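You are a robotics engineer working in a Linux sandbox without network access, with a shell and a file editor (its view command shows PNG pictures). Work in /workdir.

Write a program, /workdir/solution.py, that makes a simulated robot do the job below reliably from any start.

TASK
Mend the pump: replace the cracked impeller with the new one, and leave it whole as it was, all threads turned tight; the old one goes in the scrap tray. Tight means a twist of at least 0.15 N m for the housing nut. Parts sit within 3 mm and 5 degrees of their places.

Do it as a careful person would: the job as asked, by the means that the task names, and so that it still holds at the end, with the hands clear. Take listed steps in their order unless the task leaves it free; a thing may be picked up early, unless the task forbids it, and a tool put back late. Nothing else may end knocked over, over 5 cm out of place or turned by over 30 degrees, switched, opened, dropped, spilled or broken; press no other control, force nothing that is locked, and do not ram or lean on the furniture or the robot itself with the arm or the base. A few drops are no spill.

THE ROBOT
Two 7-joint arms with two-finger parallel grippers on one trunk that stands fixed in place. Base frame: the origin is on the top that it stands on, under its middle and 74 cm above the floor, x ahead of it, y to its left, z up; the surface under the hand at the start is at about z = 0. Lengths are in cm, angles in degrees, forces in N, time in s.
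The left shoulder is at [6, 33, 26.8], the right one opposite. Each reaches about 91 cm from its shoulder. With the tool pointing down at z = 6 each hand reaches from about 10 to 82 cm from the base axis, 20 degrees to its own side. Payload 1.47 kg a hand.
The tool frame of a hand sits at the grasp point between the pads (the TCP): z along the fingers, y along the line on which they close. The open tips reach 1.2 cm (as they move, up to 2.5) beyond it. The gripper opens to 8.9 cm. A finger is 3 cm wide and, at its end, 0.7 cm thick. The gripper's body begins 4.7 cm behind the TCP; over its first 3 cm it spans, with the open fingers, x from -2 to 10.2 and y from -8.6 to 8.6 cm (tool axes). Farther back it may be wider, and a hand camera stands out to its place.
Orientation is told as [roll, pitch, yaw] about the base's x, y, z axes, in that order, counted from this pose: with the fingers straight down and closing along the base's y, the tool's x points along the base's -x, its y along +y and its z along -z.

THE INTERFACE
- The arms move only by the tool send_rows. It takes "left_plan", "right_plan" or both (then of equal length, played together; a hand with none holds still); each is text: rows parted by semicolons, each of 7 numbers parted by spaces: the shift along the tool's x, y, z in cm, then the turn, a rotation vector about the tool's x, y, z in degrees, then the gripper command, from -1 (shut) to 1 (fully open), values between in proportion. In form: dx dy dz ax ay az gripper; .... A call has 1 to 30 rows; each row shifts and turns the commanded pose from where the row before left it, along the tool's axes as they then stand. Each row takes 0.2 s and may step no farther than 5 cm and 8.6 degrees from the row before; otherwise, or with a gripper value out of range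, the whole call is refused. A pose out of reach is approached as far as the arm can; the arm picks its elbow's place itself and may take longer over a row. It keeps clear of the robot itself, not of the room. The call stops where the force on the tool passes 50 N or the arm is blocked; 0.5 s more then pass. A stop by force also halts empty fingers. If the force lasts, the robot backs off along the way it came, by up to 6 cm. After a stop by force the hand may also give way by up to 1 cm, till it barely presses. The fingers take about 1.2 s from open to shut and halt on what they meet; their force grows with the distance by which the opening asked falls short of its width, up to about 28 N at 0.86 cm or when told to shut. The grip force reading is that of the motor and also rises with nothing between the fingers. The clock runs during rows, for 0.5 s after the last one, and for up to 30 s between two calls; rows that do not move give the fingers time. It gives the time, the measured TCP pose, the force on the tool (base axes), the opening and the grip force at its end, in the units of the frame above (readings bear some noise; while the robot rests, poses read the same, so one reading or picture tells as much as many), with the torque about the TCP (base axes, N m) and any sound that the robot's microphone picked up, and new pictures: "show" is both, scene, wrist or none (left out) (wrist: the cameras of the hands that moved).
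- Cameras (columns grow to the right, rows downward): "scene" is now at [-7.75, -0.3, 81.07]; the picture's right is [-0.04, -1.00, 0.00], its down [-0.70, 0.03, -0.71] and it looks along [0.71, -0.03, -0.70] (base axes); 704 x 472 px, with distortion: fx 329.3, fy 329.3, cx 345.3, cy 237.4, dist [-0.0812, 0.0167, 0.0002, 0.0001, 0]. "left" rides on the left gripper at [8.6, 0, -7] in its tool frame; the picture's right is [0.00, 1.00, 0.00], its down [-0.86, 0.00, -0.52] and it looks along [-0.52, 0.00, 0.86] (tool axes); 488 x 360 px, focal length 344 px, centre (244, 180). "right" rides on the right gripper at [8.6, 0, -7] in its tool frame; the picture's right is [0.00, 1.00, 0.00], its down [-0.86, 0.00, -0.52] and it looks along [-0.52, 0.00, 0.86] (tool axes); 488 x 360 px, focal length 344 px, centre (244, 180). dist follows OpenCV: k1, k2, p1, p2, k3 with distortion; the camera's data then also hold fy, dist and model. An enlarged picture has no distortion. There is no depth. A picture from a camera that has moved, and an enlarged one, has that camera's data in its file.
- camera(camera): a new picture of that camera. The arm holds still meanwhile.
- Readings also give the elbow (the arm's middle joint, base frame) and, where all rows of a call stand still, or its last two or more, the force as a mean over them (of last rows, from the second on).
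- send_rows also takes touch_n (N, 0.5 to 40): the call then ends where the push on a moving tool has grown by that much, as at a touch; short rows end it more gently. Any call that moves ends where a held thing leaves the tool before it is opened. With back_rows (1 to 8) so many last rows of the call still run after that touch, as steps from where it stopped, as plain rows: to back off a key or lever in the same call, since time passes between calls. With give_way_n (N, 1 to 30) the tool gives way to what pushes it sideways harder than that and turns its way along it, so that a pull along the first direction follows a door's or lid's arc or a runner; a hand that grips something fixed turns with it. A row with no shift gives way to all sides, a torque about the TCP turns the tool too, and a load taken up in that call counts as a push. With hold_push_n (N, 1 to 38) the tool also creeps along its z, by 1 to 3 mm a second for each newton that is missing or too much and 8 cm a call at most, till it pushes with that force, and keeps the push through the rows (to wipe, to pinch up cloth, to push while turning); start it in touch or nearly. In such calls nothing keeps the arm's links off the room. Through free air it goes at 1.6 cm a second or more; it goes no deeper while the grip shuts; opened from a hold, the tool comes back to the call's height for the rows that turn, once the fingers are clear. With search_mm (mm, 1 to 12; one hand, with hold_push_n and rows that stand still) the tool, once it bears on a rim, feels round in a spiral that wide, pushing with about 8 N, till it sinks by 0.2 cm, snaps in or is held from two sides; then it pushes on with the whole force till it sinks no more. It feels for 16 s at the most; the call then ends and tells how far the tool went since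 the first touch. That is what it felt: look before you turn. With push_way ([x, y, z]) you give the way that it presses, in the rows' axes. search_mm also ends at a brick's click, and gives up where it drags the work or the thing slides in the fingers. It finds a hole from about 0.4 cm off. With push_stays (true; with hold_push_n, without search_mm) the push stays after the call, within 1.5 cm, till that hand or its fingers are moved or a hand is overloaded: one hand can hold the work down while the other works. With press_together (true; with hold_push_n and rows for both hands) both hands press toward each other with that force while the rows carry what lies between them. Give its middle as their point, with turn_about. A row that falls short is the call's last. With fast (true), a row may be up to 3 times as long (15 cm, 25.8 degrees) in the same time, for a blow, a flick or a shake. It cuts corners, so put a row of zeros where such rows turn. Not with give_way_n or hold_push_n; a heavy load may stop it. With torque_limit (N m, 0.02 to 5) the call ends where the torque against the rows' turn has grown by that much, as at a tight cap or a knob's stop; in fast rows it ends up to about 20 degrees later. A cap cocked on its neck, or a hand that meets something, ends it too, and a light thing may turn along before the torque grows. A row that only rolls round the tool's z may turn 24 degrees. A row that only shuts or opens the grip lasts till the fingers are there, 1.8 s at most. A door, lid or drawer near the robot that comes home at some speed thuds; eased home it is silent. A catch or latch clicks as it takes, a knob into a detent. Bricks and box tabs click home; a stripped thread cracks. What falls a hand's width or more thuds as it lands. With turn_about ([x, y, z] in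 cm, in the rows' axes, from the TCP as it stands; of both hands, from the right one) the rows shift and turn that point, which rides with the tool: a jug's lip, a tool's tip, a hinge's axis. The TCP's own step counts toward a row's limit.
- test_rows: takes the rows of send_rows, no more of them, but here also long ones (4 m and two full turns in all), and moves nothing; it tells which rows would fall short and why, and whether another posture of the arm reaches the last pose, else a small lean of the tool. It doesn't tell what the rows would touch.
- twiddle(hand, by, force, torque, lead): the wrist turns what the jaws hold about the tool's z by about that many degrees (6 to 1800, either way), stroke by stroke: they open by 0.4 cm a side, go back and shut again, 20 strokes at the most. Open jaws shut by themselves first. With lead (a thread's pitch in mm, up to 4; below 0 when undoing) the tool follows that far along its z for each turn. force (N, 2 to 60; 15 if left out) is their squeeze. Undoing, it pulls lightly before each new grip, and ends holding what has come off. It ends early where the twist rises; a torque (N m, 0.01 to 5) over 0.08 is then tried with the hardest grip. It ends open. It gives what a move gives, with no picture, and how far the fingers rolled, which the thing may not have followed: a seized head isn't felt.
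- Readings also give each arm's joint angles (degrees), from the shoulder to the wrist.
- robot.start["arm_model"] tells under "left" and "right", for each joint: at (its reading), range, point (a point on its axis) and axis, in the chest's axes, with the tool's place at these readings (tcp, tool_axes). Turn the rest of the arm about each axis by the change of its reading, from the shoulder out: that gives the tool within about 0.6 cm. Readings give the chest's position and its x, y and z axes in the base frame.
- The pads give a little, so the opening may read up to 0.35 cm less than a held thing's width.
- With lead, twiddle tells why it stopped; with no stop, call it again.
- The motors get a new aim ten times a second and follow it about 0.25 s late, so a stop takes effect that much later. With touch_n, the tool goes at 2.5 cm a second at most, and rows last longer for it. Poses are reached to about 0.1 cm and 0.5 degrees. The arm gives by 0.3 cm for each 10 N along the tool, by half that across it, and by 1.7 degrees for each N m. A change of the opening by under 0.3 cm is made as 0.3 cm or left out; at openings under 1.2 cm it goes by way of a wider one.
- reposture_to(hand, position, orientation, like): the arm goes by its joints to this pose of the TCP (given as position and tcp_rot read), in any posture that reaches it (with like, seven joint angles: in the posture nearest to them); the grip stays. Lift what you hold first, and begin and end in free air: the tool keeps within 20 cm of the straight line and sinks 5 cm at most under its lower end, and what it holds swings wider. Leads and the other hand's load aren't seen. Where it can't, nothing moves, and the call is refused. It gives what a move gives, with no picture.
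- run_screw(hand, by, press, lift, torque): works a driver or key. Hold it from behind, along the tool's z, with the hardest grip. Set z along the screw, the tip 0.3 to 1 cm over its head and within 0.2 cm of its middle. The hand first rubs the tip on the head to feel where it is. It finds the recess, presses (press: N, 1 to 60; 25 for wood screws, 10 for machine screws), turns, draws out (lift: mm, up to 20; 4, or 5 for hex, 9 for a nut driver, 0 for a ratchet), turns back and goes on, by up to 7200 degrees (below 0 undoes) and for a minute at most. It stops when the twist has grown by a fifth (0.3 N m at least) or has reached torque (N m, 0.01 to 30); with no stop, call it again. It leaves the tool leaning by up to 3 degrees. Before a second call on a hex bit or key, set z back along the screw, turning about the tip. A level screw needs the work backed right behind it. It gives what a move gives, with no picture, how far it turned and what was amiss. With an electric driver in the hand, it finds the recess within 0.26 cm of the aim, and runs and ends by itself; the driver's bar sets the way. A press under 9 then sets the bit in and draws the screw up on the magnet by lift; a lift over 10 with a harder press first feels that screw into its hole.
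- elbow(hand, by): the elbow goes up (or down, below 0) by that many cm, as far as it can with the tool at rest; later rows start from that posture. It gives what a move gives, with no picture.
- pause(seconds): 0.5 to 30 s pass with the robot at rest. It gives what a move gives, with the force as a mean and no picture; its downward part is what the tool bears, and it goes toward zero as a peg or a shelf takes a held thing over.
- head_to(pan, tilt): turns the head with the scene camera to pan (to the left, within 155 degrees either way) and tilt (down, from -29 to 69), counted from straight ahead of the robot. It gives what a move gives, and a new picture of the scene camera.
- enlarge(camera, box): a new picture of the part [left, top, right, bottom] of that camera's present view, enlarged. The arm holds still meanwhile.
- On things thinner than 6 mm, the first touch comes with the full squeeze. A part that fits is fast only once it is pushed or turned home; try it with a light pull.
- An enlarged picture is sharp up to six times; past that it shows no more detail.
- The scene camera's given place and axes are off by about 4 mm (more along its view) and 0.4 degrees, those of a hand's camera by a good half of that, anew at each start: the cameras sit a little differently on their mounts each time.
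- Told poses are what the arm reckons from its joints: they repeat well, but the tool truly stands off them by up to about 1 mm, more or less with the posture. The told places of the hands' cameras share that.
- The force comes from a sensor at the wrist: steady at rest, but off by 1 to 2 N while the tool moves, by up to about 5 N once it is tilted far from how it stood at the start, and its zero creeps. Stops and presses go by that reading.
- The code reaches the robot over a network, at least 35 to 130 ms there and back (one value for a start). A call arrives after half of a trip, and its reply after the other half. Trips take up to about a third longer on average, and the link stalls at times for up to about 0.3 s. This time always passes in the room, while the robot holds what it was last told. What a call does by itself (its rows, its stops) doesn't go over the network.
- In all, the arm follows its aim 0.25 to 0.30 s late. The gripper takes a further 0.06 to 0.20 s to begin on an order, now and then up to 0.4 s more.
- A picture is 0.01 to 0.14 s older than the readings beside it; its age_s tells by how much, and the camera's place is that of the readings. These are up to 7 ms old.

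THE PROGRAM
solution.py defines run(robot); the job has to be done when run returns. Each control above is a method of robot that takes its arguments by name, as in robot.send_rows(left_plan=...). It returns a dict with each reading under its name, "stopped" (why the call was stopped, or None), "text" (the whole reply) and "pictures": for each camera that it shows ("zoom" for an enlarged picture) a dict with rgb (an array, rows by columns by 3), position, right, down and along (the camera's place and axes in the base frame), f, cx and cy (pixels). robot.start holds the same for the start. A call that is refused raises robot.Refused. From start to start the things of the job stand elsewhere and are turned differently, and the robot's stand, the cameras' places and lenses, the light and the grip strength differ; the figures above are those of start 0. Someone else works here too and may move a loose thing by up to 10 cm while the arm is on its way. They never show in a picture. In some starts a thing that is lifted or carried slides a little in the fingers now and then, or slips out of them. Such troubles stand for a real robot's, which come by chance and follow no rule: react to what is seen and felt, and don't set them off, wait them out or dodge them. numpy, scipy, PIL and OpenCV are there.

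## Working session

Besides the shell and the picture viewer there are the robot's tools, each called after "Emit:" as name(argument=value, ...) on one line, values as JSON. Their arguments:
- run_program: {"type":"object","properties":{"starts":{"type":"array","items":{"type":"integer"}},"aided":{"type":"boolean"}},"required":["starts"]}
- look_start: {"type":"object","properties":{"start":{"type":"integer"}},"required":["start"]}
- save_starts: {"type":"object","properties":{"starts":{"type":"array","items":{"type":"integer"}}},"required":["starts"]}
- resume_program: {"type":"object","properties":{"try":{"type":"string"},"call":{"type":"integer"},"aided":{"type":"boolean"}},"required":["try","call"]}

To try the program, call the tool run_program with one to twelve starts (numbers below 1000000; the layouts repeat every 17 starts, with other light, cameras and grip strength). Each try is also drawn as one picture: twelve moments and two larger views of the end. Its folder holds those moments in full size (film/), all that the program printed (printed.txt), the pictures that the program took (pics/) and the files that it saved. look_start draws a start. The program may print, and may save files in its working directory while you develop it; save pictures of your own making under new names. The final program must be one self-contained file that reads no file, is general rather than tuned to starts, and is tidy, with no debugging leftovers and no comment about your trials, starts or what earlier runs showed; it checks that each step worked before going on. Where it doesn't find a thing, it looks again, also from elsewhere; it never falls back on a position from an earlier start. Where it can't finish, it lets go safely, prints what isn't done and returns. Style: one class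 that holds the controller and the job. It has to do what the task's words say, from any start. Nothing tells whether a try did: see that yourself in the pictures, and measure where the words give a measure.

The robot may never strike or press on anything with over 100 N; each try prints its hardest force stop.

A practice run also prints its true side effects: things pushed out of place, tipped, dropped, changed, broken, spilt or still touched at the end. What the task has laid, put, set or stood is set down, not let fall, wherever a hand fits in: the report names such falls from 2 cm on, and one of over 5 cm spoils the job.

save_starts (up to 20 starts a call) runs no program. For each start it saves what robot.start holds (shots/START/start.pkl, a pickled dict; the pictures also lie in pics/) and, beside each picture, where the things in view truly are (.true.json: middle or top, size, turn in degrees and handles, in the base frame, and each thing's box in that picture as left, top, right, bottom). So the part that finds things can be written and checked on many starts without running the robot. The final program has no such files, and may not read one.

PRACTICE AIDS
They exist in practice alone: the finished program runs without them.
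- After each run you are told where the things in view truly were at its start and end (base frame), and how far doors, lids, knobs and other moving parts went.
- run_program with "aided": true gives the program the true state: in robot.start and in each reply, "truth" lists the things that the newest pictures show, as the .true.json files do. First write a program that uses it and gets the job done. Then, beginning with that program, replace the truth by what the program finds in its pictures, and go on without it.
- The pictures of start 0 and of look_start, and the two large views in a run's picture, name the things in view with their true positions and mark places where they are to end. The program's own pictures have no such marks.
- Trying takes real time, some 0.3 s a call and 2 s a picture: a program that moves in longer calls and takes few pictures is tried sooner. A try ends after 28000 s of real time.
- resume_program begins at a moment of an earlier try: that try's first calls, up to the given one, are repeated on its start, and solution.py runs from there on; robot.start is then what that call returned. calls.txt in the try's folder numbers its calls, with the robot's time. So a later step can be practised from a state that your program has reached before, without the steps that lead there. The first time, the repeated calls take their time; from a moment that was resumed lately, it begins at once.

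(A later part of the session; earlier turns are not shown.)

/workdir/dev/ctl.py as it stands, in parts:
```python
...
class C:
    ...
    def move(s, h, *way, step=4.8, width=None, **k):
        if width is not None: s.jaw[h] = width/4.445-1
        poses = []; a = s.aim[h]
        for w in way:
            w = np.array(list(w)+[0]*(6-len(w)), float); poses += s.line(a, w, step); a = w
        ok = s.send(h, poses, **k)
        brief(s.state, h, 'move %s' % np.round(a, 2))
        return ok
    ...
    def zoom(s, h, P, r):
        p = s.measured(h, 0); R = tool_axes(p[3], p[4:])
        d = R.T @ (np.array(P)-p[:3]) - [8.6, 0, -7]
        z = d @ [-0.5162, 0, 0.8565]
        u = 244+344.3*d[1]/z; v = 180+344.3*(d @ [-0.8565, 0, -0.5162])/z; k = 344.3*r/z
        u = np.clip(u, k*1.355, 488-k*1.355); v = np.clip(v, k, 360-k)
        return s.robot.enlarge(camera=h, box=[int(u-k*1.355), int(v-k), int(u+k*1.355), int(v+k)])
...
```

```bash
cd /workdir; cat > dev/e7.py <<'EOF'
import json
SIDE = {'left': 1, 'right': -1}
def wrap(h, p, yaw):
    s = SIDE[h]
    az = np.degrees(np.arctan2(p[1]-33*s, p[0]-6))
    return az + s*((s*(yaw-az)) % 360)
def azim(h, p): return np.degrees(np.arctan2(p[1]-33*SIDE[h], p[0]-6))
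def run(robot):
    c = C(robot)
    T = robot.start['truth']
    json.dump(T, open('truth.json', 'w'))
    get = lambda n: [t for t in T if t['name'] == n][0]
    P = get('water pump body')['centre'][:2]
    park = lambda h: [25, 52*SIDE[h], 38, 90*SIDE[h]]
    for h in SIDE:
        c.move(h, [*c.aim[h][:2], 40, 0], park(h))
    r = robot.camera(camera='scene')['pictures']['scene']
    d = np.array([*P, 5]) - r['position']; z = d @ r['along']
    u, v = r['cx']+r['f']*(d @ r['right'])/z, r['cy']+r['f']*(d @ r['down'])/z
    robot.enlarge(camera='scene', box=[int(u-60), int(v-40), int(u+60), int(v+40)])
    h = min(SIDE, key=lambda h: abs(np.hypot(P[0]-6, P[1]-33*SIDE[h])-45))
    s = SIDE[h]
    for k, (a, z) in enumerate([(45, 25), (135, 19), (225, 25), (315, 19)]):
        y = azim(h, P) + s*a
        if k == 0: c.move(h, [*P, 38, y])
        c.move(h, [*P, z, y], [*P, z, y])
        c.zoom(h, [*P, 11], 7)
    c.move(h, [*P, 38, azim(h, P)+s*90], park(h))
    N = get('impeller')['centre'][:2]
    h = min(SIDE, key=lambda h: abs(np.hypot(N[0]-6, N[1]-33*SIDE[h])-45))
    s = SIDE[h]
    for k, a in enumerate([90, 180]):
        y = azim(h, N) + s*a if N[0] > 30 else wrap(h, N, 180) + (k-.5)*60
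        Q = np.array(N) - (4 if N[0] > 60 else -3)*np.array([1, 0])
        if k == 0: c.move(h, [*Q, 36 if N[0] < 60 else 25, y])
        c.move(h, [*Q, 14, y], [*Q, 14, y])
        robot.camera(camera=h)
        c.zoom(h, [*N, 2.5], 4.5)
EOF
cat dev/ctl.py dev/e7.py > solution.py
```

```text
(no output)
```

Emit:
run_program(starts=[0,2,3,4,5,6,10,11,13,14,15,16], aided=true)

```text
start 0: the program ran to its end; ended at 43 s after 22 calls; force stops 0; side effects: none; picture: runs/011_start0/film.png
truly, at the start (base frame, cm): impeller middle [75.0, 12.6, 1.9], turned -99.0 degrees; pump housing middle [60.0, -2.2, 9.9], turned -180.0 degrees; housing nut middle [60.0, -5.6, 11.5], turned -180.0 degrees; housing nut middle [64.0, 1.3, 11.5], turned -180.0 degrees; housing nut middle [56.0, 1.3, 11.5], turned -180.0 degrees; scrap tray top [81.5, -9.0, 1.3], turned 180.0 degrees; striped t-shirt middle [47.0, -31.8, 3.9], its own corners (two of the hem, then the upper outer ends) [[46.5, -39.9, 0.6], [44.7, -32.3, 0.5], [56.8, -30.2, 0.5], [39.7, -37.9, 0.7]], the middle of its top edge [52.3, -22.8, 0.5], 17% lying open; white washing basket middle [48.0, -32.7, 4.5], turned 180.0 degrees; water pump body middle [60.0, -1.0, 6.4], turned 180.0 degrees; water pump kit board middle [60.0, -3.0, 0.5], turned 180.0 degrees
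truly, at the end (base frame, cm): impeller middle [75.0, 12.6, 1.9], turned -99.0 degrees; pump housing middle [60.0, -2.2, 9.9], turned -180.0 degrees; housing nut middle [60.0, -5.6, 11.5], turned -180.0 degrees; housing nut middle [64.0, 1.3, 11.5], turned -180.0 degrees; housing nut middle [56.0, 1.3, 11.5], turned -180.0 degrees; scrap tray top [81.5, -9.0, 1.3], turned 180.0 degrees; water pump body middle [60.0, -1.0, 6.4], turned 180.0 degrees; water pump kit board middle [60.0, -3.0, 0.5], turned 180.0 degrees; scrap tray middle [81.5, -9.0, 2.3], turned 180.0 degrees; blue enamel mug middle [33.4, -79.8, 16.0], turned -30.0 degrees; red enamel mug middle [15.5, -81.6, 16.0], turned -160.0 degrees; lighter button middle [-6.5, -75.0, 14.9], slid to -0.0 (shut 0.0, open 0.3)
truly, parts that move: lighter button slides from 0 (shut) to 3 (open) mm: -0 at the start, -0 to -0 on the way, -0 at the end
move [25. 52. 38. 90.  0.  0.] | 3.8 [25.01, 52.0, 38.03] [0.1, -0.1, 90.0] F [-0.1, -0.2, 0.2] T [0.02, -0.03, 0.01] w 8.89 0.1 j7 -100.1 | []
move [ 25. -52.  38. -90.   0.   0.] | 7.7 [25.08, -51.96, 38.02] [0.0, 0.1, -90.0] F [0.1, 0.1, -0.3] T [-0.02, 0.01, 0.0] w 8.89 0.1 j7 -96.7 | []
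move [ 60.    -1.    38.   -14.35   0.     0.  ] | 11.3 [59.31, -1.95, 37.77] [0.0, 0.1, -15.7] F [0.2, -0.4, -0.7] T [0.03, 0.03, 0.0] w 8.89 0.1 j7 -138.3 | ['right hand out of reach, approached as far as the arm can: row 13 (row 13: the arm is stretched; short by 1.3 cm and 1.0 degrees)']
move [ 60.    -1.    25.   -14.35   0.     0.  ] | 12.9 [59.29, -1.93, 24.97] [0.1, -0.1, -15.7] F [0.0, -0.1, -0.1] T [0.02, -0.01, 0.0] w 8.89 0.0 j7 -139.3 | []
move [  60.     -1.     19.   -104.35    0.      0.  ] | 16.8 [59.2, -2.08, 18.92] [0.0, 0.1, -105.6] F [0.1, 0.1, 0.0] T [-0.01, 0.0, 0.0] w 8.89 0.0 j7 -55.9 | []
move [  60.     -1.     25.   -194.35    0.      0.  ] | 19.9 [59.18, -2.03, 24.97] [0.2, 0.1, 164.4] F [0.1, 0.0, 0.0] T [0.0, 0.01, 0.0] w 8.89 0.1 j7 30.8 | []
move [  60.     -1.     19.   -284.35    0.      0.  ] | 23.0 [59.19, -2.07, 18.91] [-0.1, 0.1, 74.1] F [0.0, 0.2, 0.2] T [-0.03, 0.0, 0.0] w 8.89 0.1 j7 113.0 | []
move [ 25. -52.  38. -90.   0.   0.] | 34.4 [23.21, -52.22, 37.97] [0.0, -0.2, -91.3] F [-0.1, 0.1, -0.1] T [-0.01, -0.01, 0.0] w 8.89 0.1 j7 -89.5 | []
move [71.   12.6  25.   73.53  0.    0.  ] | 37.7 [70.98, 12.53, 25.11] [-0.2, 0.1, 73.8] F [0.1, 0.4, 1.2] T [-0.08, 0.01, 0.02] w 8.89 0.5 j7 -93.4 | []
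move [71.   12.6  14.   73.53  0.    0.  ] | 39.3 [70.99, 12.58, 13.98] [-0.1, 0.1, 73.7] F [0.0, -0.2, 0.2] T [0.03, -0.02, 0.02] w 8.89 0.1 j7 -97.2 | []
move [ 71.    12.6   14.   163.53   0.     0.  ] | 43.2 [71.01, 12.61, 14.0] [0.0, 0.1, 163.5] F [0.1, 0.1, 0.1] T [0.0, 0.0, 0.01] w 8.89 0.1 j7 -11.9 | []

start 2: the program ran to its end; ended at 42 s after 22 calls; force stops 0; side effects: none; picture: runs/011_start2/film.png
truly, at the start (base frame, cm): impeller middle [7.3, 13.4, 1.1], turned 111.0 degrees; pump housing middle [27.2, 0.0, 9.9], turned -90.0 degrees; housing nut middle [30.6, 0.0, 11.5], turned -90.0 degrees; housing nut middle [23.7, 4.0, 11.5], turned -90.0 degrees; housing nut middle [23.7, -4.0, 11.5], turned -90.0 degrees; scrap tray top [34.0, 21.5, 1.3], turned -90.0 degrees; striped t-shirt middle [56.8, -13.0, 3.9], its own corners (two of the hem, then the upper outer ends) [[64.9, -13.5, 0.6], [57.3, -15.3, 0.5], [55.2, -3.2, 0.5], [62.9, -20.3, 0.7]], the middle of its top edge [47.8, -7.7, 0.5], 17% lying open; white washing basket middle [57.7, -12.0, 4.5], turned -90.0 degrees; scrap tray middle [34.0, 21.5, 2.3], turned -90.0 degrees; water pump leaflet middle [56.7, 26.2, 13.3], turned -89.0 degrees; water pump body middle [26.0, 0.0, 6.4], turned -90.0 degrees; water pump kit board middle [28.0, 0.0, 0.5], turned -90.0 degrees
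truly, at the end (base frame, cm): impeller middle [7.3, 13.4, 1.1], turned 111.0 degrees; pump housing middle [27.2, 0.0, 9.9], turned -90.0 degrees; housing nut middle [30.6, 0.0, 11.5], turned -90.0 degrees; scrap tray top [34.0, 21.5, 1.3], turned -90.0 degrees; water pump body middle [26.0, 0.0, 6.4], turned -90.0 degrees; water pump kit board middle [28.0, 0.0, 0.5], turned -90.0 degrees; scrap tray middle [34.0, 21.5, 2.3], turned -90.0 degrees
move [25. 52. 38. 90.  0.  0.] | 3.1 [25.03, 52.07, 38.03] [-0.1, 0.1, 90.2] F [0.1, -0.2, -0.1] T [0.03, 0.01, 0.0] w 8.88 0.2 j7 -95.2 | []
move [ 25. -52.  38. -90.   0.   0.] | 6.9 [25.12, -51.95, 38.02] [-0.1, 0.0, -90.0] F [0.5, 0.3, -0.1] T [-0.05, 0.07, 0.0] w 8.88 0.1 j7 -114.2 | []
move [ 26.     0.    38.   -13.78   0.     0.  ] | 11.1 [26.1, 0.14, 38.05] [0.2, 0.1, -13.8] F [-0.2, 0.0, -0.1] T [0.0, -0.04, 0.0] w 8.88 0.3 j7 -133.3 | []
move [ 26.     0.    25.   -13.78   0.     0.  ] | 13.2 [25.96, -0.0, 25.03] [0.2, 0.1, -13.8] F [-0.2, -0.4, -0.1] T [0.05, -0.04, 0.0] w 8.88 0.1 j7 -133.1 | []
move [26.    0.   19.   76.22  0.    0.  ] | 16.3 [25.98, 0.08, 19.0] [0.0, 0.1, 76.3] F [0.3, -0.2, 0.4] T [0.04, 0.04, 0.01] w 8.88 0.0 j7 -45.6 | []
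move [ 26.     0.    25.   166.22   0.     0.  ] | 19.4 [26.02, 0.05, 25.06] [-0.1, 0.1, 166.4] F [-0.1, -0.3, 0.0] T [0.04, -0.02, 0.0] w 8.88 0.1 j7 42.2 | []
move [ 26.     0.    19.   256.22   0.     0.  ] | 22.5 [26.04, 0.09, 18.9] [-0.2, 0.1, -103.8] F [-0.3, -0.4, -0.1] T [0.06, -0.05, 0.0] w 8.88 0.0 j7 129.2 | []
move [25. 52. 38. 90.  0.  0.] | 31.9 [25.15, 52.12, 38.01] [0.2, 0.2, 89.8] F [0.0, -0.5, -0.1] T [0.07, -0.01, 0.01] w 8.88 0.1 j7 -88.3 | []
move [  10.3   13.4   36.  -210.     0.     0. ] | 37.1 [10.36, 13.4, 36.12] [0.1, 0.0, 150.1] F [-0.1, 0.5, -0.1] T [-0.09, -0.01, 0.0] w 8.88 0.0 j7 78.8 | []
move [  10.3   13.4   14.  -210.     0.     0. ] | 38.9 [10.33, 13.34, 14.15] [0.2, 0.0, 150.1] F [0.2, 0.1, 0.2] T [-0.02, 0.04, 0.0] w 8.88 0.1 j7 79.7 | []
move [  10.3   13.4   14.  -150.     0.     0. ] | 41.4 [10.32, 13.4, 14.14] [0.2, -0.1, -150.1] F [0.2, 0.2, -0.3] T [-0.02, 0.04, 0.0] w 8.88 0.0 j7 28.3 | []

start 3: the program ran to its end; ended at 31 s after 22 calls; force stops 0; side effects: none; picture: runs/011_start3/film.png
truly, at the start (base frame, cm): impeller middle [18.7, -7.6, 2.0], turned 93.0 degrees; pump housing middle [27.2, -20.0, 9.9], turned -90.0 degrees; housing nut middle [30.6, -20.0, 11.5], turned -90.0 degrees; housing nut middle [23.7, -16.0, 11.5], turned -90.0 degrees; housing nut middle [23.7, -24.0, 11.5], turned -90.0 degrees; scrap tray top [30.8, -2.4, 1.3], turned 5.0 degrees; water pump leaflet middle [55.2, 7.9, 13.3], turned -91.0 degrees; scrap tray middle [30.8, -2.4, 2.3], turned 5.0 degrees; water pump body middle [26.0, -20.0, 6.4], turned -90.0 degrees; water pump kit board middle [28.0, -20.0, 0.5], turned -90.0 degrees
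truly, at the end (base frame, cm): impeller middle [18.7, -7.6, 2.0], turned 93.0 degrees; pump housing middle [27.2, -20.0, 9.9], turned -90.0 degrees; housing nut middle [30.6, -20.0, 11.5], turned -90.0 degrees; housing nut middle [23.7, -16.0, 11.5], turned -90.0 degrees; housing nut middle [23.7, -24.0, 11.5], turned -90.0 degrees; scrap tray top [30.8, -2.4, 1.3], turned 5.0 degrees; water pump leaflet middle [55.2, 7.9, 13.3], turned -91.0 degrees
3, -1.24, 38.05] [-0.2, -0.2, 5.1] F [-0.1, 0.2, 0.0] T [-0.03, -0.01, 0.0] w 8.88 0.1 j7 -118.5 | ['left hand out of reach, approached as far as the arm can: row 12 (row 12: the arm would meet the other arm; short by 0.7 cm and 1.0 degrees)']
move [ 26.   -20.    25.   -24.33   0.     0.  ] | 12.9 [25.66, -1.24, 37.41] [-0.2, -0.2, 5.1] F [0.1, 0.0, 0.2] T [0.01, 0.01, 0.0] w 8.88 0.1 j7 -118.5 | ['left hand out of reach, approached as far as the arm can: row 1 (row 1: the arm would meet the other arm; short by 3.7 cm and 0.0 degrees)']
move [ 26.   -20.    19.    65.67   0.     0.  ] | 14.6 [25.72, -1.31, 34.92] [0.0, 0.2, 41.9] F [0.1, 0.2, 0.2] T [-0.04, 0.01, 0.0] w 8.88 0.1 j7 -83.1 | ['left hand out of reach, approached as far as the arm can: row 5 (row 5: the arm would meet the other arm; short by 0.3 cm and 4.0 degrees)']
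move [ 26.   -20.    25.   155.67   0.     0.  ] | 15.5 [25.72, -1.31, 34.92] [0.0, 0.2, 41.8] F [-0.1, 0.3, 0.2] T [-0.05, -0.01, 0.0] w 8.88 0.1 j7 -83.2 | ['left hand out of reach, approached as far as the arm can: row 1 (row 1: the arm would meet the other arm; short by 0.6 cm and 8.0 degrees)']
move [ 26.   -20.    19.   245.67   0.     0.  ] | 16.4 [25.72, -1.31, 34.92] [0.0, 0.2, 41.8] F [0.0, 0.3, 0.1] T [-0.04, 0.0, 0.0] w 8.88 0.1 j7 -83.2 | ['left hand out of reach, approached as far as the arm can: row 1 (row 1: the arm would meet the other arm; short by 0.6 cm and 8.0 degrees)']
move [25. 52. 38. 90.  0.  0.] | 21.9 [25.9, -1.41, 46.75] [-0.2, -0.6, -100.0] F [-0.1, 0.0, 0.2] T [0.0, -0.02, 0.0] w 8.88 0.0 j7 -175.2 | ['left hand out of reach, approached as far as the arm can: row 1 (row 1: joint 1, 7 at its end (1 is at the shoulder); short by 4.1 cm and 4.0 degrees)']
move [ 21.7  -7.6  36.  150.    0.    0. ] | 25.5 [36.97, 45.51, 44.94] [-0.3, -0.1, -51.4] F [0.1, -0.1, 0.1] T [0.01, 0.02, 0.0] w 8.88 0.1 j7 -175.2 | ["left hand out of reach, approached as far as the arm can: row 11 (row 11: the arm would meet the robot's body; short by 2.2 cm and 2.0 degrees)"]
move [ 21.7  -7.6  14.  150.    0.    0. ] | 27.2 [36.87, 45.29, 25.29] [-0.3, -0.1, -51.4] F [0.0, 0.0, 0.3] T [0.0, -0.01, 0.0] w 8.88 0.1 j7 -175.5 | ['left hand out of reach, approached as far as the arm can: row 5 (row 5: joint 2, 7 at its end (1 is at the shoulder); short by 2.4 cm and 0.0 degrees)']
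move [ 21.7  -7.6  14.  210.    0.    0. ] | 30.6 [36.84, 45.4, 25.3] [-0.4, 0.3, 8.9] F [0.1, -0.1, 0.1] T [0.0, 0.01, 0.0] w 8.88 0.0 j7 -127.6 | []

start 4: the program ran to its end; ended at 43 s after 22 calls; force stops 0; side effects: none; picture: runs/011_start4/film.png
truly, at the start (base frame, cm): impeller middle [75.5, 13.1, 1.7], turned -140.0 degrees; pump housing middle [60.0, -2.2, 9.9], turned -180.0 degrees; housing nut middle [60.0, -5.6, 11.5], turned -180.0 degrees; housing nut middle [64.0, 1.3, 11.5], turned -180.0 degrees; housing nut middle [56.0, 1.3, 11.5], turned -180.0 degrees; scrap tray top [81.5, -9.0, 1.3], turned 180.0 degrees; striped t-shirt middle [47.0, -31.8, 3.9], its own corners (two of the hem, then the upper outer ends) [[46.5, -39.9, 0.6], [44.7, -32.3, 0.5], [56.8, -30.2, 0.5], [39.7, -37.9, 0.7]], the middle of its top edge [52.3, -22.8, 0.5], 17% lying open; white washing basket middle [48.0, -32.7, 4.5], turned 180.0 degrees; water pump body middle [60.0, -1.0, 6.4], turned 180.0 degrees; water pump kit board middle [60.0, -3.0, 0.5], turned 180.0 degrees
truly, at the end (base frame, cm): impeller middle [75.5, 13.1, 1.7], turned -140.0 degrees; pump housing middle [60.0, -2.2, 9.9], turned -180.0 degrees; housing nut middle [60.0, -5.6, 11.5], turned -180.0 degrees; housing nut middle [64.0, 1.3, 11.5], turned -180.0 degrees; housing nut middle [56.0, 1.3, 11.5], turned -180.0 degrees; scrap tray top [81.5, -9.0, 1.3], turned 180.0 degrees; water pump body middle [60.0, -1.0, 6.4], turned 180.0 degrees; water pump kit board middle [60.0, -3.0, 0.5], turned 180.0 degrees; scrap tray middle [81.5, -9.0, 2.3], turned 180.0 degrees; blue enamel mug middle [33.4, -79.8, 16.0], turned -30.0 degrees; red enamel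 mug middle [15.5, -81.6, 16.0], turned -160.0 degrees; lighter button middle [-6.5, -75.0, 14.9], slid to -0.0 (shut 0.0, open 0.3)
truly, parts that move: lighter button slides from 0 (shut) to 3 (open) mm: -0 at the start, -0 to -0 on the way, -0 at the end
move [25. 52. 38. 90.  0.  0.] | 3.9 [25.08, 51.99, 38.02] [-0.2, -0.2, 89.9] F [-0.2, 0.0, 0.1] T [-0.01, -0.02, 0.0] w 8.89 0.1 j7 -103.3 | []
move [ 25. -52.  38. -90.   0.   0.] | 7.3 [24.91, -52.0, 38.03] [-0.2, 0.2, -90.2] F [0.2, 0.0, 0.2] T [0.0, 0.04, 0.0] w 8.89 0.0 j7 -89.7 | []
move [ 60.    -1.    38.   -14.35   0.     0.  ] | 11.2 [59.27, -1.85, 38.0] [0.1, -0.1, -15.6] F [0.1, 0.1, 0.2] T [-0.01, 0.01, 0.0] w 8.89 0.1 j7 -139.8 | ['right hand out of reach, approached as far as the arm can: row 13 (row 13: the arm is stretched; short by 1.2 cm and 1.0 degrees)']
move [ 60.    -1.    25.   -14.35   0.     0.  ] | 12.8 [59.27, -1.93, 24.97] [0.1, -0.1, -15.7] F [0.0, -0.2, 0.1] T [0.04, 0.0, 0.0] w 8.89 0.3 j7 -144.0 | []
move [  60.     -1.     19.   -104.35    0.      0.  ] | 15.9 [59.28, -1.9, 18.9] [-0.1, 0.0, -105.6] F [0.2, -0.1, 0.3] T [0.01, 0.03, 0.0] w 8.89 0.1 j7 -60.8 | []
move [  60.     -1.     25.   -194.35    0.      0.  ] | 19.0 [59.24, -1.93, 24.93] [-0.1, 0.0, 164.4] F [0.2, 0.0, 0.0] T [0.0, 0.03, 0.0] w 8.89 0.1 j7 25.7 | []
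move [  60.     -1.     19.   -284.35    0.      0.  ] | 22.0 [59.23, -1.99, 18.88] [-0.1, 0.0, 74.4] F [0.2, 0.0, 0.0] T [0.0, 0.03, 0.0] w 8.89 0.0 j7 108.5 | []
move [ 25. -52.  38. -90.   0.   0.] | 33.3 [23.34, -52.28, 37.94] [-0.1, -0.2, -91.0] F [0.2, 0.0, 0.0] T [0.0, 0.04, 0.0] w 8.89 0.0 j7 -81.5 | []
move [71.5  13.1  25.   74.02  0.    0.  ] | 37.4 [71.33, 13.04, 24.92] [0.1, 0.0, 74.1] F [0.0, 0.2, -0.3] T [-0.04, 0.01, 0.0] w 8.89 0.0 j7 -88.4 | []
move [71.5  13.1  14.   74.02  0.    0.  ] | 38.8 [71.55, 12.99, 13.98] [0.1, 0.0, 74.2] F [0.3, -0.3, 0.1] T [0.04, 0.04, -0.01] w 8.89 0.1 j7 -88.1 | []
move [ 71.5   13.1   14.   164.02   0.     0.  ] | 42.7 [71.58, 13.09, 13.99] [0.2, -0.1, 163.9] F [0.2, -0.4, 0.4] T [0.06, 0.03, -0.01] w 8.89 0.0 j7 -3.3 | []

start 5: the program ran to its end; ended at 41 s after 22 calls; force stops 0; side effects: none; picture: runs/011_start5/film.png
truly, at the start (base frame, cm): impeller middle [15.3, 15.0, 1.1], turned 175.0 degrees; pump housing middle [32.2, 0.0, 9.9], turned -90.0 degrees; housing nut middle [35.6, 0.0, 11.5], turned -90.0 degrees; housing nut middle [28.7, 4.0, 11.5], turned -90.0 degrees; housing nut middle [28.7, -4.0, 11.5], turned -90.0 degrees; scrap tray top [39.0, 21.5, 1.3], turned -90.0 degrees; water pump body middle [31.0, 0.0, 6.4], turned -90.0 degrees; water pump kit board middle [33.0, 0.0, 0.5], turned -90.0 degrees; striped t-shirt middle [61.8, -13.0, 3.9], its own corners (two of the hem, then the upper outer ends) [[69.9, -13.4, 0.6], [62.3, -15.3, 0.5], [60.2, -3.2, 0.5], [67.9, -20.3, 0.7]], the middle of its top edge [52.8, -7.7, 0.5], 17% lying open; scrap tray middle [39.0, 21.5, 2.3], turned -90.0 degrees; white washing basket middle [62.7, -12.0, 4.5], turned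 -90.0 degrees; water pump leaflet middle [60.8, 32.1, 13.3], turned -89.0 degrees
truly, at the end (base frame, cm): impeller middle [15.3, 15.0, 1.1], turned 175.0 degrees; pump housing middle [32.2, 0.0, 9.9], turned -90.0 degrees; housing nut middle [35.6, 0.0, 11.5], turned -90.0 degrees; housing nut middle [28.7, 4.0, 11.5], turned -90.0 degrees; scrap tray top [39.0, 21.5, 1.3], turned -90.0 degrees; water pump body middle [31.0, 0.0, 6.4], turned -90.0 degrees; scrap tray middle [39.0, 21.5, 2.3], turned -90.0 degrees; water pump kit board middle [33.0, 0.0, 0.5], turned -90.0 degrees
move [25. 52. 38. 90.  0.  0.] | 3.0 [25.01, 52.0, 38.02] [-0.1, 0.2, 90.1] F [-0.2, 0.0, -0.1] T [0.0, -0.03, 0.0] w 8.88 0.0 j7 -95.2 | []
move [ 25. -52.  38. -90.   0.   0.] | 7.0 [25.05, -51.94, 37.97] [0.0, -0.1, -89.9] F [0.0, 0.2, 0.1] T [-0.03, 0.01, 0.0] w 8.88 0.0 j7 -111.0 | []
move [31.    0.   38.   -7.85  0.    0.  ] | 10.9 [31.07, 0.03, 38.07] [0.1, 0.1, -8.1] F [-0.2, 0.3, 0.4] T [-0.05, -0.03, 0.0] w 8.88 0.1 j7 -133.1 | []
move [31.    0.   25.   -7.85  0.    0.  ] | 13.1 [30.97, -0.12, 25.09] [0.1, 0.1, -8.1] F [-0.2, 0.4, 0.1] T [-0.07, -0.03, 0.0] w 8.88 0.1 j7 -133.0 | []
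move [31.    0.   19.   82.15  0.    0.  ] | 16.2 [30.99, -0.07, 18.98] [0.2, -0.2, 82.3] F [-0.2, 0.4, 0.0] T [-0.06, -0.03, 0.0] w 8.88 0.0 j7 -44.4 | []
move [ 31.     0.    25.   172.15   0.     0.  ] | 19.3 [30.99, -0.08, 25.03] [0.0, 0.2, 172.1] F [-0.2, 0.2, 0.0] T [-0.03, -0.03, -0.01] w 8.88 0.1 j7 45.0 | []
move [ 31.     0.    19.   262.15   0.     0.  ] | 22.4 [31.01, -0.07, 18.97] [-0.2, 0.0, -98.0] F [-0.1, 0.0, 0.0] T [-0.01, -0.03, 0.01] w 8.88 0.1 j7 133.5 | []
move [25. 52. 38. 90.  0.  0.] | 31.6 [25.12, 52.05, 37.99] [0.1, 0.1, 89.6] F [0.2, -0.1, 0.0] T [0.01, 0.02, 0.01] w 8.88 0.0 j7 -87.5 | []
move [  18.3   15.    36.  -210.     0.     0. ] | 36.0 [18.31, 14.94, 36.12] [-0.2, 0.0, 149.9] F [-0.1, 0.1, 0.1] T [-0.01, -0.02, 0.0] w 8.88 0.0 j7 71.1 | []
move [  18.3   15.    14.  -210.     0.     0. ] | 38.6 [18.28, 15.05, 14.07] [0.0, 0.0, 149.9] F [0.1, 0.1, 0.2] T [-0.01, 0.01, 0.0] w 8.88 0.1 j7 72.0 | []
move [  18.3   15.    14.  -150.     0.     0. ] | 41.1 [18.31, 15.05, 14.05] [0.0, -0.1, -150.1] F [0.1, 0.1, 0.2] T [-0.01, 0.0, 0.0] w 8.88 0.1 j7 18.9 | []

start 6: the program ran to its end; ended at 28 s after 22 calls; force stops 0; side effects: none; picture: runs/011_start6/film.png
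truly, at the start (base frame, cm): impeller middle [11.8, -10.8, 1.7], turned -125.0 degrees; pump housing middle [27.2, -20.0, 9.9], turned -90.0 degrees; housing nut middle [30.6, -20.0, 11.5], turned -90.0 degrees; housing nut middle [23.7, -16.0, 11.5], turned -90.0 degrees; housing nut middle [23.7, -24.0, 11.5], turned -90.0 degrees; scrap tray top [25.7, -1.8, 1.3], turned 62.0 degrees; water pump leaflet middle [57.1, 6.3, 13.3], turned -89.0 degrees; scrap tray middle [25.7, -1.8, 2.3], turned 62.0 degrees; water pump body middle [26.0, -20.0, 6.4], turned -90.0 degrees; water pump kit board middle [28.0, -20.0, 0.5], turned -90.0 degrees; striped t-shirt middle [56.9, -33.0, 3.9], its own corners (two of the hem, then the upper outer ends) [[64.9, -33.4, 0.6], [57.3, -35.3, 0.5], [55.2, -23.2, 0.5], [62.9, -40.3, 0.7]], the middle of its top edge [47.8, -27.7, 0.5], 17% lying open; white washing basket middle [57.7, -32.0, 4.5], turned -90.0 degrees
truly, at the end (base frame, cm): impeller middle [11.8, -10.8, 1.7], turned -125.0 degrees; pump housing middle [27.2, -20.0, 9.9], turned -90.0 degrees; housing nut middle [30.6, -20.0, 11.5], turned -90.0 degrees; housing nut middle [23.7, -16.0, 11.5], turned -90.0 degrees; housing nut middle [23.7, -24.0, 11.5], turned -90.0 degrees; scrap tray top [25.7, -1.8, 1.3], turned 62.0 degrees; water pump leaflet middle [57.1, 6.3, 13.3], turned -89.0 degrees
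7 [25.65, -1.28, 38.03] [-0.1, 0.1, 5.4] F [0.3, 0.0, -0.3] T [0.0, 0.05, 0.0] w 8.88 0.1 j7 -118.5 | ['left hand out of reach, approached as far as the arm can: row 12 (row 12: the arm would meet the other arm; short by 0.7 cm and 1.0 degrees)']
move [ 26.   -20.    25.   -24.33   0.     0.  ] | 12.5 [25.66, -1.3, 37.8] [-0.1, 0.1, 5.4] F [0.2, 0.0, 0.1] T [0.0, 0.03, 0.0] w 8.88 0.0 j7 -118.5 | ['left hand out of reach, approached as far as the arm can: row 1 (row 1: the arm would meet the other arm; short by 4.1 cm and 0.0 degrees)']
move [ 26.   -20.    19.    65.67   0.     0.  ] | 14.2 [25.69, -1.32, 35.5] [0.1, 0.0, 39.4] F [0.2, 0.0, 0.1] T [0.0, 0.03, 0.01] w 8.88 0.1 j7 -85.7 | ['left hand out of reach, approached as far as the arm can: row 5 (row 5: the arm would meet the other arm; short by 0.5 cm and 7.0 degrees)']
move [ 26.   -20.    25.   155.67   0.     0.  ] | 15.0 [25.69, -1.32, 35.5] [0.1, 0.0, 39.3] F [0.2, -0.1, 0.2] T [0.0, 0.03, 0.01] w 8.88 0.1 j7 -85.7 | ['left hand out of reach, approached as far as the arm can: row 1 (row 1: the arm would meet the other arm; short by 0.6 cm and 8.0 degrees)']
move [ 26.   -20.    19.   245.67   0.     0.  ] | 15.9 [25.69, -1.32, 35.5] [0.1, 0.0, 39.3] F [0.2, 0.1, 0.2] T [-0.02, 0.03, 0.01] w 8.88 0.1 j7 -85.7 | ['left hand out of reach, approached as far as the arm can: row 1 (row 1: the arm would meet the other arm; short by 0.6 cm and 8.0 degrees)']
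move [25. 52. 38. 90.  0.  0.] | 21.2 [25.97, -1.5, 47.2] [0.0, -0.2, -99.2] F [-0.1, 0.0, 0.0] T [-0.01, -0.01, 0.0] w 8.88 0.0 j7 -175.4 | ['left hand out of reach, approached as far as the arm can: row 1 (row 1: joint 1, 7 at its end (1 is at the shoulder); short by 4.1 cm and 4.0 degrees)']
move [ 14.8 -10.8  36.  150.    0.    0. ] | 24.0 [39.66, 39.78, 45.66] [-0.3, -0.5, -58.1] F [0.1, -0.3, -0.2] T [0.04, 0.01, 0.0] w 8.88 0.1 j7 -174.1 | ["left hand out of reach, approached as far as the arm can: row 10 (row 10: the arm would meet the robot's body; short by 2.0 cm and 2.0 degrees)"]
move [ 14.8 -10.8  14.  150.    0.    0. ] | 25.6 [39.61, 39.5, 24.31] [-0.2, -0.1, -58.1] F [0.1, -0.1, -0.1] T [0.0, 0.03, 0.02] w 8.88 0.1 j7 -175.3 | ['left hand out of reach, approached as far as the arm can: row 5 (row 5: joint 2, 7 at its end (1 is at the shoulder); short by 0.8 cm and 0.0 degrees)']
move [ 14.8 -10.8  14.  210.    0.    0. ] | 28.1 [39.68, 39.56, 24.41] [-0.4, 0.0, 2.0] F [0.0, -0.3, -0.1] T [0.04, 0.0, 0.01] w 8.88 0.0 j7 -125.3 | []

start 10: the program ran to its end; ended at 44 s after 22 calls; force stops 0; side effects: none; picture: runs/011_start10/film.png
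truly, at the start (base frame, cm): impeller middle [16.1, -3.9, 1.6], turned 147.0 degrees; pump housing middle [32.2, -15.0, 9.9], turned -90.0 degrees; housing nut middle [35.6, -15.0, 11.5], turned -90.0 degrees; housing nut middle [28.7, -11.0, 11.5], turned -90.0 degrees; housing nut middle [28.7, -19.0, 11.5], turned -90.0 degrees; scrap tray top [35.4, 3.2, 1.3], turned -86.0 degrees; water pump leaflet middle [60.2, 15.3, 13.3], turned -91.0 degrees; water pump body middle [31.0, -15.0, 6.4], turned -90.0 degrees; water pump kit board middle [33.0, -15.0, 0.5], turned -90.0 degrees; striped t-shirt middle [61.9, -28.0, 3.9], its own corners (two of the hem, then the upper outer ends) [[69.9, -28.4, 0.6], [62.3, -30.3, 0.5], [60.2, -18.2, 0.5], [67.9, -35.3, 0.7]], the middle of its top edge [52.8, -22.7, 0.5], 17% lying open; scrap tray middle [35.4, 3.2, 2.3], turned -86.0 degrees; white washing basket middle [62.7, -27.0, 4.5], turned -90.0 degrees
truly, at the end (base frame, cm): impeller middle [16.1, -3.9, 1.6], turned 147.0 degrees; pump housing middle [32.2, -15.0, 9.9], turned -90.0 degrees; housing nut middle [35.6, -15.0, 11.5], turned -90.0 degrees; housing nut middle [28.7, -11.0, 11.5], turned -90.0 degrees; housing nut middle [28.7, -19.0, 11.5], turned -90.0 degrees; water pump body middle [31.0, -15.0, 6.4], turned -90.0 degrees; water pump kit board middle [33.0, -15.0, 0.5], turned -90.0 degrees; water pump leaflet middle [60.2, 15.3, 13.3], turned -91.0 degrees
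move [25. 52. 38. 90.  0.  0.] | 4.2 [25.1, 51.96, 37.95] [-0.1, -0.2, 89.9] F [0.0, -0.2, 0.1] T [0.04, 0.01, -0.01] w 8.88 0.1 j7 -125.8 | []
move [ 25. -52.  38. -90.   0.   0.] | 7.7 [24.91, -52.05, 38.0] [0.1, 0.1, -90.3] F [-0.1, -0.2, 0.0] T [0.03, -0.01, 0.0] w 8.88 0.1 j7 -97.0 | []
move [ 31.   -15.    38.   -17.49   0.     0.  ] | 12.4 [30.91, -14.97, 37.95] [0.0, 0.1, -17.4] F [0.0, 0.1, 0.1] T [-0.01, 0.0, 0.0] w 8.88 0.1 j7 -122.5 | []
move [ 31.   -15.    25.   -17.49   0.     0.  ] | 14.6 [30.92, -14.98, 24.99] [0.0, 0.1, -17.4] F [-0.2, 0.3, -0.1] T [-0.03, -0.03, 0.0] w 8.88 0.1 j7 -121.5 | []
move [ 31.   -15.    19.    72.51   0.     0.  ] | 17.8 [30.86, -15.01, 18.92] [0.0, -0.2, 72.3] F [0.2, 0.0, 0.1] T [0.01, 0.04, 0.0] w 8.88 0.0 j7 -34.8 | []
move [ 31.   -15.    25.   162.51   0.     0.  ] | 20.9 [30.94, -15.02, 25.01] [0.1, 0.0, 162.3] F [-0.1, 0.1, 0.2] T [0.0, -0.02, -0.01] w 8.88 0.0 j7 50.2 | []
move [ 31.   -15.    19.   252.51   0.     0.  ] | 24.1 [30.91, -15.05, 18.89] [-0.1, 0.0, -107.7] F [0.4, -0.1, 0.0] T [0.02, 0.06, 0.0] w 8.88 0.0 j7 139.1 | []
move [25. 52. 38. 90.  0.  0.] | 34.9 [25.31, 51.88, 37.99] [0.1, 0.0, 89.7] F [-0.1, 0.3, -0.2] T [-0.03, -0.01, -0.01] w 8.88 0.0 j7 -116.8 | []
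move [ 19.1  -3.9  36.  150.    0.    0. ] | 38.8 [19.13, -3.81, 36.01] [0.2, 0.0, 149.8] F [0.0, 0.1, -0.1] T [0.0, 0.01, 0.0] w 8.88 0.0 j7 -7.7 | []
move [ 19.1  -3.9  14.  150.    0.    0. ] | 41.4 [19.11, -3.89, 13.91] [0.0, 0.0, 149.7] F [0.3, 0.2, 0.0] T [-0.02, 0.05, 0.0] w 8.88 0.1 j7 -7.5 | []
move [ 19.1  -3.9  14.  210.    0.    0. ] | 44.1 [19.15, -3.88, 13.88] [0.0, -0.1, -150.3] F [0.2, 0.0, -0.2] T [0.01, 0.04, 0.0] w 8.88 0.1 j7 53.0 | []

start 11: the program ran to its end; ended at 42 s after 22 calls; force stops 0; side effects: none; picture: runs/011_start11/film.png
truly, at the start (base frame, cm): impeller middle [69.4, 13.9, 1.6], turned 109.0 degrees; pump housing middle [60.0, -2.2, 9.9], turned -180.0 degrees; housing nut middle [60.0, -5.6, 11.5], turned -180.0 degrees; housing nut middle [64.0, 1.3, 11.5], turned -180.0 degrees; housing nut middle [56.0, 1.3, 11.5], turned -180.0 degrees; scrap tray top [81.5, -9.0, 1.3], turned 180.0 degrees; striped t-shirt middle [47.0, -31.8, 3.9], its own corners (two of the hem, then the upper outer ends) [[46.5, -39.9, 0.6], [44.7, -32.3, 0.5], [56.8, -30.2, 0.5], [39.7, -37.9, 0.7]], the middle of its top edge [52.3, -22.8, 0.5], 17% lying open; white washing basket middle [48.0, -32.7, 4.5], turned 180.0 degrees; water pump body middle [60.0, -1.0, 6.4], turned 180.0 degrees; water pump kit board middle [60.0, -3.0, 0.5], turned 180.0 degrees
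truly, at the end (base frame, cm): impeller middle [69.4, 13.9, 1.6], turned 109.0 degrees; pump housing middle [60.0, -2.2, 9.9], turned -180.0 degrees; housing nut middle [60.0, -5.6, 11.5], turned -180.0 degrees; housing nut middle [64.0, 1.3, 11.5], turned -180.0 degrees; housing nut middle [56.0, 1.3, 11.5], turned -180.0 degrees; scrap tray top [81.5, -9.0, 1.3], turned 180.0 degrees; water pump body middle [60.0, -1.0, 6.4], turned 180.0 degrees; water pump kit board middle [60.0, -3.0, 0.5], turned 180.0 degrees; scrap tray middle [81.5, -9.0, 2.3], turned 180.0 degrees; blue enamel mug middle [33.4, -79.8, 16.0], turned -30.0 degrees; red enamel mug middle [15.5, -81.6, 16.0], turned -160.0 degrees; lighter button middle [-6.5, -75.0, 14.9], slid to -0.0 (shut 0.0, open 0.3)
truly, parts that move: lighter button slides from 0 (shut) to 3 (open) mm: -0 at the start, -0 to -0 on the way, -0 at the end
move [25. 52. 38. 90.  0.  0.] | 4.2 [25.14, 51.96, 38.02] [0.0, 0.0, 90.1] F [-0.2, -0.1, -0.1] T [0.01, -0.03, 0.0] w 8.88 0.0 j7 -108.9 | []
move [ 25. -52.  38. -90.   0.   0.] | 7.6 [24.91, -52.01, 37.95] [0.2, -0.1, -90.0] F [0.2, 0.1, -0.2] T [-0.01, 0.04, 0.0] w 8.88 0.0 j7 -90.2 | []
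move [ 60.    -1.    38.   -14.35   0.     0.  ] | 11.5 [59.29, -1.92, 37.9] [-0.1, -0.1, -15.6] F [0.2, -0.1, 0.0] T [0.02, 0.03, 0.0] w 8.88 0.1 j7 -139.9 | ['right hand out of reach, approached as far as the arm can: row 13 (row 13: the arm is stretched; short by 1.2 cm and 1.0 degrees)']
move [ 60.    -1.    25.   -14.35   0.     0.  ] | 13.2 [59.28, -1.92, 24.94] [-0.1, 0.0, -15.6] F [0.3, 0.0, -0.1] T [-0.01, 0.04, 0.0] w 8.88 0.0 j7 -144.6 | []
move [  60.     -1.     19.   -104.35    0.      0.  ] | 16.4 [59.31, -1.86, 18.89] [-0.1, 0.0, -105.6] F [0.3, 0.1, 0.1] T [-0.01, 0.04, 0.0] w 8.88 0.1 j7 -61.8 | []
move [  60.     -1.     25.   -194.35    0.      0.  ] | 19.5 [59.3, -1.9, 24.91] [-0.2, 0.3, 164.6] F [0.2, -0.1, -0.2] T [0.01, 0.02, -0.01] w 8.88 0.0 j7 24.7 | []
move [  60.     -1.     19.   -284.35    0.      0.  ] | 22.7 [59.3, -1.89, 18.89] [0.0, 0.1, 74.5] F [0.1, 0.0, 0.0] T [0.0, 0.01, 0.0] w 8.88 0.0 j7 107.8 | []
move [ 25. -52.  38. -90.   0.   0.] | 33.4 [23.33, -52.21, 37.8] [-0.1, 0.2, -91.1] F [0.5, 0.2, 0.0] T [-0.02, 0.08, 0.0] w 8.88 0.0 j7 -80.0 | []
move [65.4  13.9  25.   73.23  0.    0.  ] | 36.6 [65.44, 13.76, 24.89] [0.1, -0.1, 73.4] F [-0.3, -0.1, 0.0] T [0.01, -0.05, 0.0] w 8.88 0.0 j7 -90.8 | []
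move [65.4  13.9  14.   73.23  0.    0.  ] | 38.8 [65.39, 13.88, 14.01] [0.0, -0.1, 73.4] F [-0.3, -0.1, 0.4] T [0.02, -0.04, 0.0] w 8.88 0.1 j7 -91.0 | []
move [ 65.4   13.9   14.   163.23   0.     0.  ] | 42.1 [65.43, 13.85, 14.1] [0.1, 0.1, 163.0] F [0.0, -0.2, 0.4] T [0.03, -0.01, -0.01] w 8.88 0.0 j7 -7.6 | []

start 13: the program ran to its end; ended at 40 s after 22 calls; force stops 0; side effects: none; picture: runs/011_start13/film.png
truly, at the start (base frame, cm): impeller middle [12.7, 6.5, 1.1], turned -49.0 degrees; pump housing middle [32.2, -10.0, 9.9], turned -90.0 degrees; housing nut middle [35.6, -10.0, 11.5], turned -90.0 degrees; housing nut middle [28.7, -6.0, 11.5], turned -90.0 degrees; housing nut middle [28.7, -14.0, 11.5], turned -90.0 degrees; scrap tray top [39.0, 11.5, 1.3], turned -90.0 degrees; scrap tray middle [39.0, 11.5, 2.3], turned -90.0 degrees; water pump leaflet middle [59.6, 23.7, 13.3], turned -90.0 degrees; water pump body middle [31.0, -10.0, 6.4], turned -90.0 degrees; water pump kit board middle [33.0, -10.0, 0.5], turned -90.0 degrees; striped t-shirt middle [61.9, -23.0, 3.9], its own corners (two of the hem, then the upper outer ends) [[69.9, -23.4, 0.6], [62.3, -25.3, 0.5], [60.2, -13.2, 0.5], [67.9, -30.3, 0.7]], the middle of its top edge [52.8, -17.7, 0.5], 17% lying open; white washing basket middle [62.7, -22.0, 4.5], turned -90.0 degrees
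truly, at the end (base frame, cm): impeller middle [12.7, 6.5, 1.1], turned -49.0 degrees; pump housing middle [32.2, -10.0, 9.9], turned -90.0 degrees; housing nut middle [35.6, -10.0, 11.5], turned -90.0 degrees; housing nut middle [28.7, -14.0, 11.5], turned -90.0 degrees; scrap tray top [39.0, 11.5, 1.3], turned -90.0 degrees; water pump body middle [31.0, -10.0, 6.4], turned -90.0 degrees; scrap tray middle [39.0, 11.5, 2.3], turned -90.0 degrees; water pump kit board middle [33.0, -10.0, 0.5], turned -90.0 degrees
move [25. 52. 38. 90.  0.  0.] | 4.1 [25.11, 51.9, 38.0] [0.1, 0.2, 90.0] F [-0.3, -0.4, 0.0] T [0.06, -0.05, 0.0] w 8.87 0.0 j7 -110.0 | []
move [ 25. -52.  38. -90.   0.   0.] | 7.1 [24.98, -52.01, 38.03] [0.1, 0.1, -90.0] F [0.4, -0.4, -0.1] T [0.04, 0.05, 0.0] w 8.87 0.1 j7 -91.4 | []
move [ 31.   -10.    38.   -14.83   0.     0.  ] | 10.5 [31.09, -10.13, 37.87] [0.2, 0.2, -15.0] F [0.3, -0.1, -0.6] T [0.03, 0.02, 0.01] w 8.87 0.1 j7 -133.8 | []
move [ 31.   -10.    25.   -14.83   0.     0.  ] | 11.9 [31.11, -10.08, 25.03] [0.1, 0.1, -14.8] F [-0.3, -0.3, 0.2] T [0.03, -0.03, 0.0] w 8.87 0.0 j7 -133.7 | []
move [ 31.   -10.    19.    75.17   0.     0.  ] | 15.7 [31.04, -10.04, 18.96] [0.0, 0.2, 75.0] F [-0.5, 0.0, 0.1] T [0.0, -0.08, 0.0] w 8.87 0.1 j7 -43.6 | []
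move [ 31.   -10.    25.   165.17   0.     0.  ] | 18.7 [31.06, -10.04, 25.04] [0.1, 0.2, 165.4] F [-0.2, 0.1, 0.1] T [-0.02, -0.03, -0.01] w 8.87 0.0 j7 46.0 | []
move [ 31.   -10.    19.   255.17   0.     0.  ] | 21.7 [31.06, -10.01, 18.99] [-0.1, 0.0, -104.8] F [-0.1, 0.1, 0.1] T [-0.02, -0.02, 0.0] w 8.87 0.0 j7 136.0 | []
move [25. 52. 38. 90.  0.  0.] | 32.0 [25.3, 51.91, 37.98] [-0.1, -0.1, 89.9] F [0.1, 0.0, 0.0] T [0.0, 0.01, 0.01] w 8.87 0.0 j7 -100.4 | []
move [  15.7    6.5   36.  -210.     0.     0. ] | 35.6 [15.68, 6.52, 35.97] [0.2, -0.1, 149.8] F [0.0, 0.0, 0.3] T [-0.01, -0.01, 0.0] w 8.87 0.1 j7 65.7 | []
move [  15.7    6.5   14.  -210.     0.     0. ] | 37.3 [15.65, 6.46, 14.0] [0.0, -0.2, 150.0] F [0.3, -0.3, 0.1] T [0.05, 0.05, 0.01] w 8.87 0.1 j7 60.1 | []
move [  15.7    6.5   14.  -150.     0.     0. ] | 39.8 [15.64, 6.49, 14.0] [0.0, 0.0, -149.9] F [0.1, -0.3, 0.0] T [0.03, 0.01, 0.0] w 8.87 0.0 j7 4.6 | []

start 14: the program ran to its end; ended at 41 s after 22 calls; force stops 0; side effects: none; picture: runs/011_start14/film.png
truly, at the start (base frame, cm): impeller middle [9.4, 0.4, 1.1], turned 82.0 degrees; pump housing middle [27.2, -10.0, 9.9], turned -90.0 degrees; housing nut middle [30.6, -10.0, 11.5], turned -90.0 degrees; housing nut middle [23.7, -6.0, 11.5], turned -90.0 degrees; housing nut middle [23.7, -14.0, 11.5], turned -90.0 degrees; scrap tray top [29.9, 8.5, 1.3], turned 57.0 degrees; scrap tray middle [29.9, 8.5, 2.3], turned 57.0 degrees; water pump leaflet middle [55.5, 20.2, 13.3], turned -88.0 degrees; water pump body middle [26.0, -10.0, 6.4], turned -90.0 degrees; water pump kit board middle [28.0, -10.0, 0.5], turned -90.0 degrees; striped t-shirt middle [56.9, -23.0, 3.9], its own corners (two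 of the hem, then the upper outer ends) [[64.9, -23.4, 0.6], [57.3, -25.3, 0.5], [55.2, -13.2, 0.5], [62.9, -30.3, 0.7]], the middle of its top edge [47.8, -17.7, 0.5], 17% lying open; white washing basket middle [57.7, -22.0, 4.5], turned -90.0 degrees
truly, at the end (base frame, cm): impeller middle [9.4, 0.4, 1.1], turned 82.0 degrees; pump housing middle [27.2, -10.0, 9.9], turned -90.0 degrees; housing nut middle [30.6, -10.0, 11.5], turned -90.0 degrees; scrap tray top [29.9, 8.5, 1.3], turned 57.0 degrees; water pump body middle [26.0, -10.0, 6.4], turned -90.0 degrees; scrap tray middle [29.9, 8.5, 2.3], turned 57.0 degrees; water pump kit board middle [28.0, -10.0, 0.5], turned -90.0 degrees
move [25. 52. 38. 90.  0.  0.] | 4.0 [25.12, 51.92, 38.01] [0.0, -0.1, 89.8] F [-0.2, 0.3, 0.6] T [-0.03, -0.03, -0.01] w 8.87 0.1 j7 -105.8 | []
move [ 25. -52.  38. -90.   0.   0.] | 7.0 [24.95, -52.01, 37.96] [0.1, 0.3, -90.0] F [0.4, 0.0, 0.0] T [0.01, 0.05, 0.01] w 8.87 0.0 j7 -89.9 | []
move [ 26.   -10.    38.   -20.06   0.     0.  ] | 11.6 [25.97, -10.0, 38.0] [0.1, -0.1, -20.1] F [0.1, 0.2, 0.1] T [-0.02, 0.0, -0.01] w 8.87 0.1 j7 -134.9 | []
move [ 26.   -10.    25.   -20.06   0.     0.  ] | 13.0 [26.0, -9.89, 25.01] [0.1, -0.1, -20.1] F [-0.1, 0.1, 0.4] T [-0.01, -0.03, 0.0] w 8.87 0.1 j7 -135.0 | []
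move [ 26.   -10.    19.    69.94   0.     0.  ] | 16.0 [26.06, -9.97, 18.99] [0.3, 0.0, 69.9] F [0.2, -0.2, 0.4] T [0.03, 0.02, -0.01] w 8.87 0.0 j7 -44.5 | []
move [ 26.   -10.    25.   159.94   0.     0.  ] | 19.1 [25.97, -9.95, 25.08] [0.1, 0.2, 159.9] F [-0.1, 0.1, 0.3] T [-0.01, -0.02, -0.01] w 8.87 0.1 j7 45.0 | []
move [ 26.   -10.    19.   249.94   0.     0.  ] | 22.2 [26.02, -9.96, 18.94] [-0.2, 0.0, -110.3] F [-0.1, -0.2, 0.6] T [0.03, -0.02, 0.0] w 8.87 0.1 j7 135.3 | []
move [25. 52. 38. 90.  0.  0.] | 32.6 [25.41, 51.94, 37.97] [0.0, -0.1, 89.5] F [0.0, -0.1, 0.1] T [0.03, -0.01, 0.0] w 8.87 0.0 j7 -96.9 | []
move [  12.4    0.4   36.  -210.     0.     0. ] | 36.4 [12.33, 0.4, 36.02] [0.0, -0.2, 150.0] F [0.3, 0.3, -0.2] T [-0.05, 0.04, 0.01] w 8.87 0.0 j7 57.1 | []
move [  12.4    0.4   14.  -210.     0.     0. ] | 38.2 [12.38, 0.38, 14.11] [-0.1, -0.2, 150.0] F [0.2, 0.2, -0.1] T [-0.03, 0.03, 0.01] w 8.87 0.0 j7 54.4 | []
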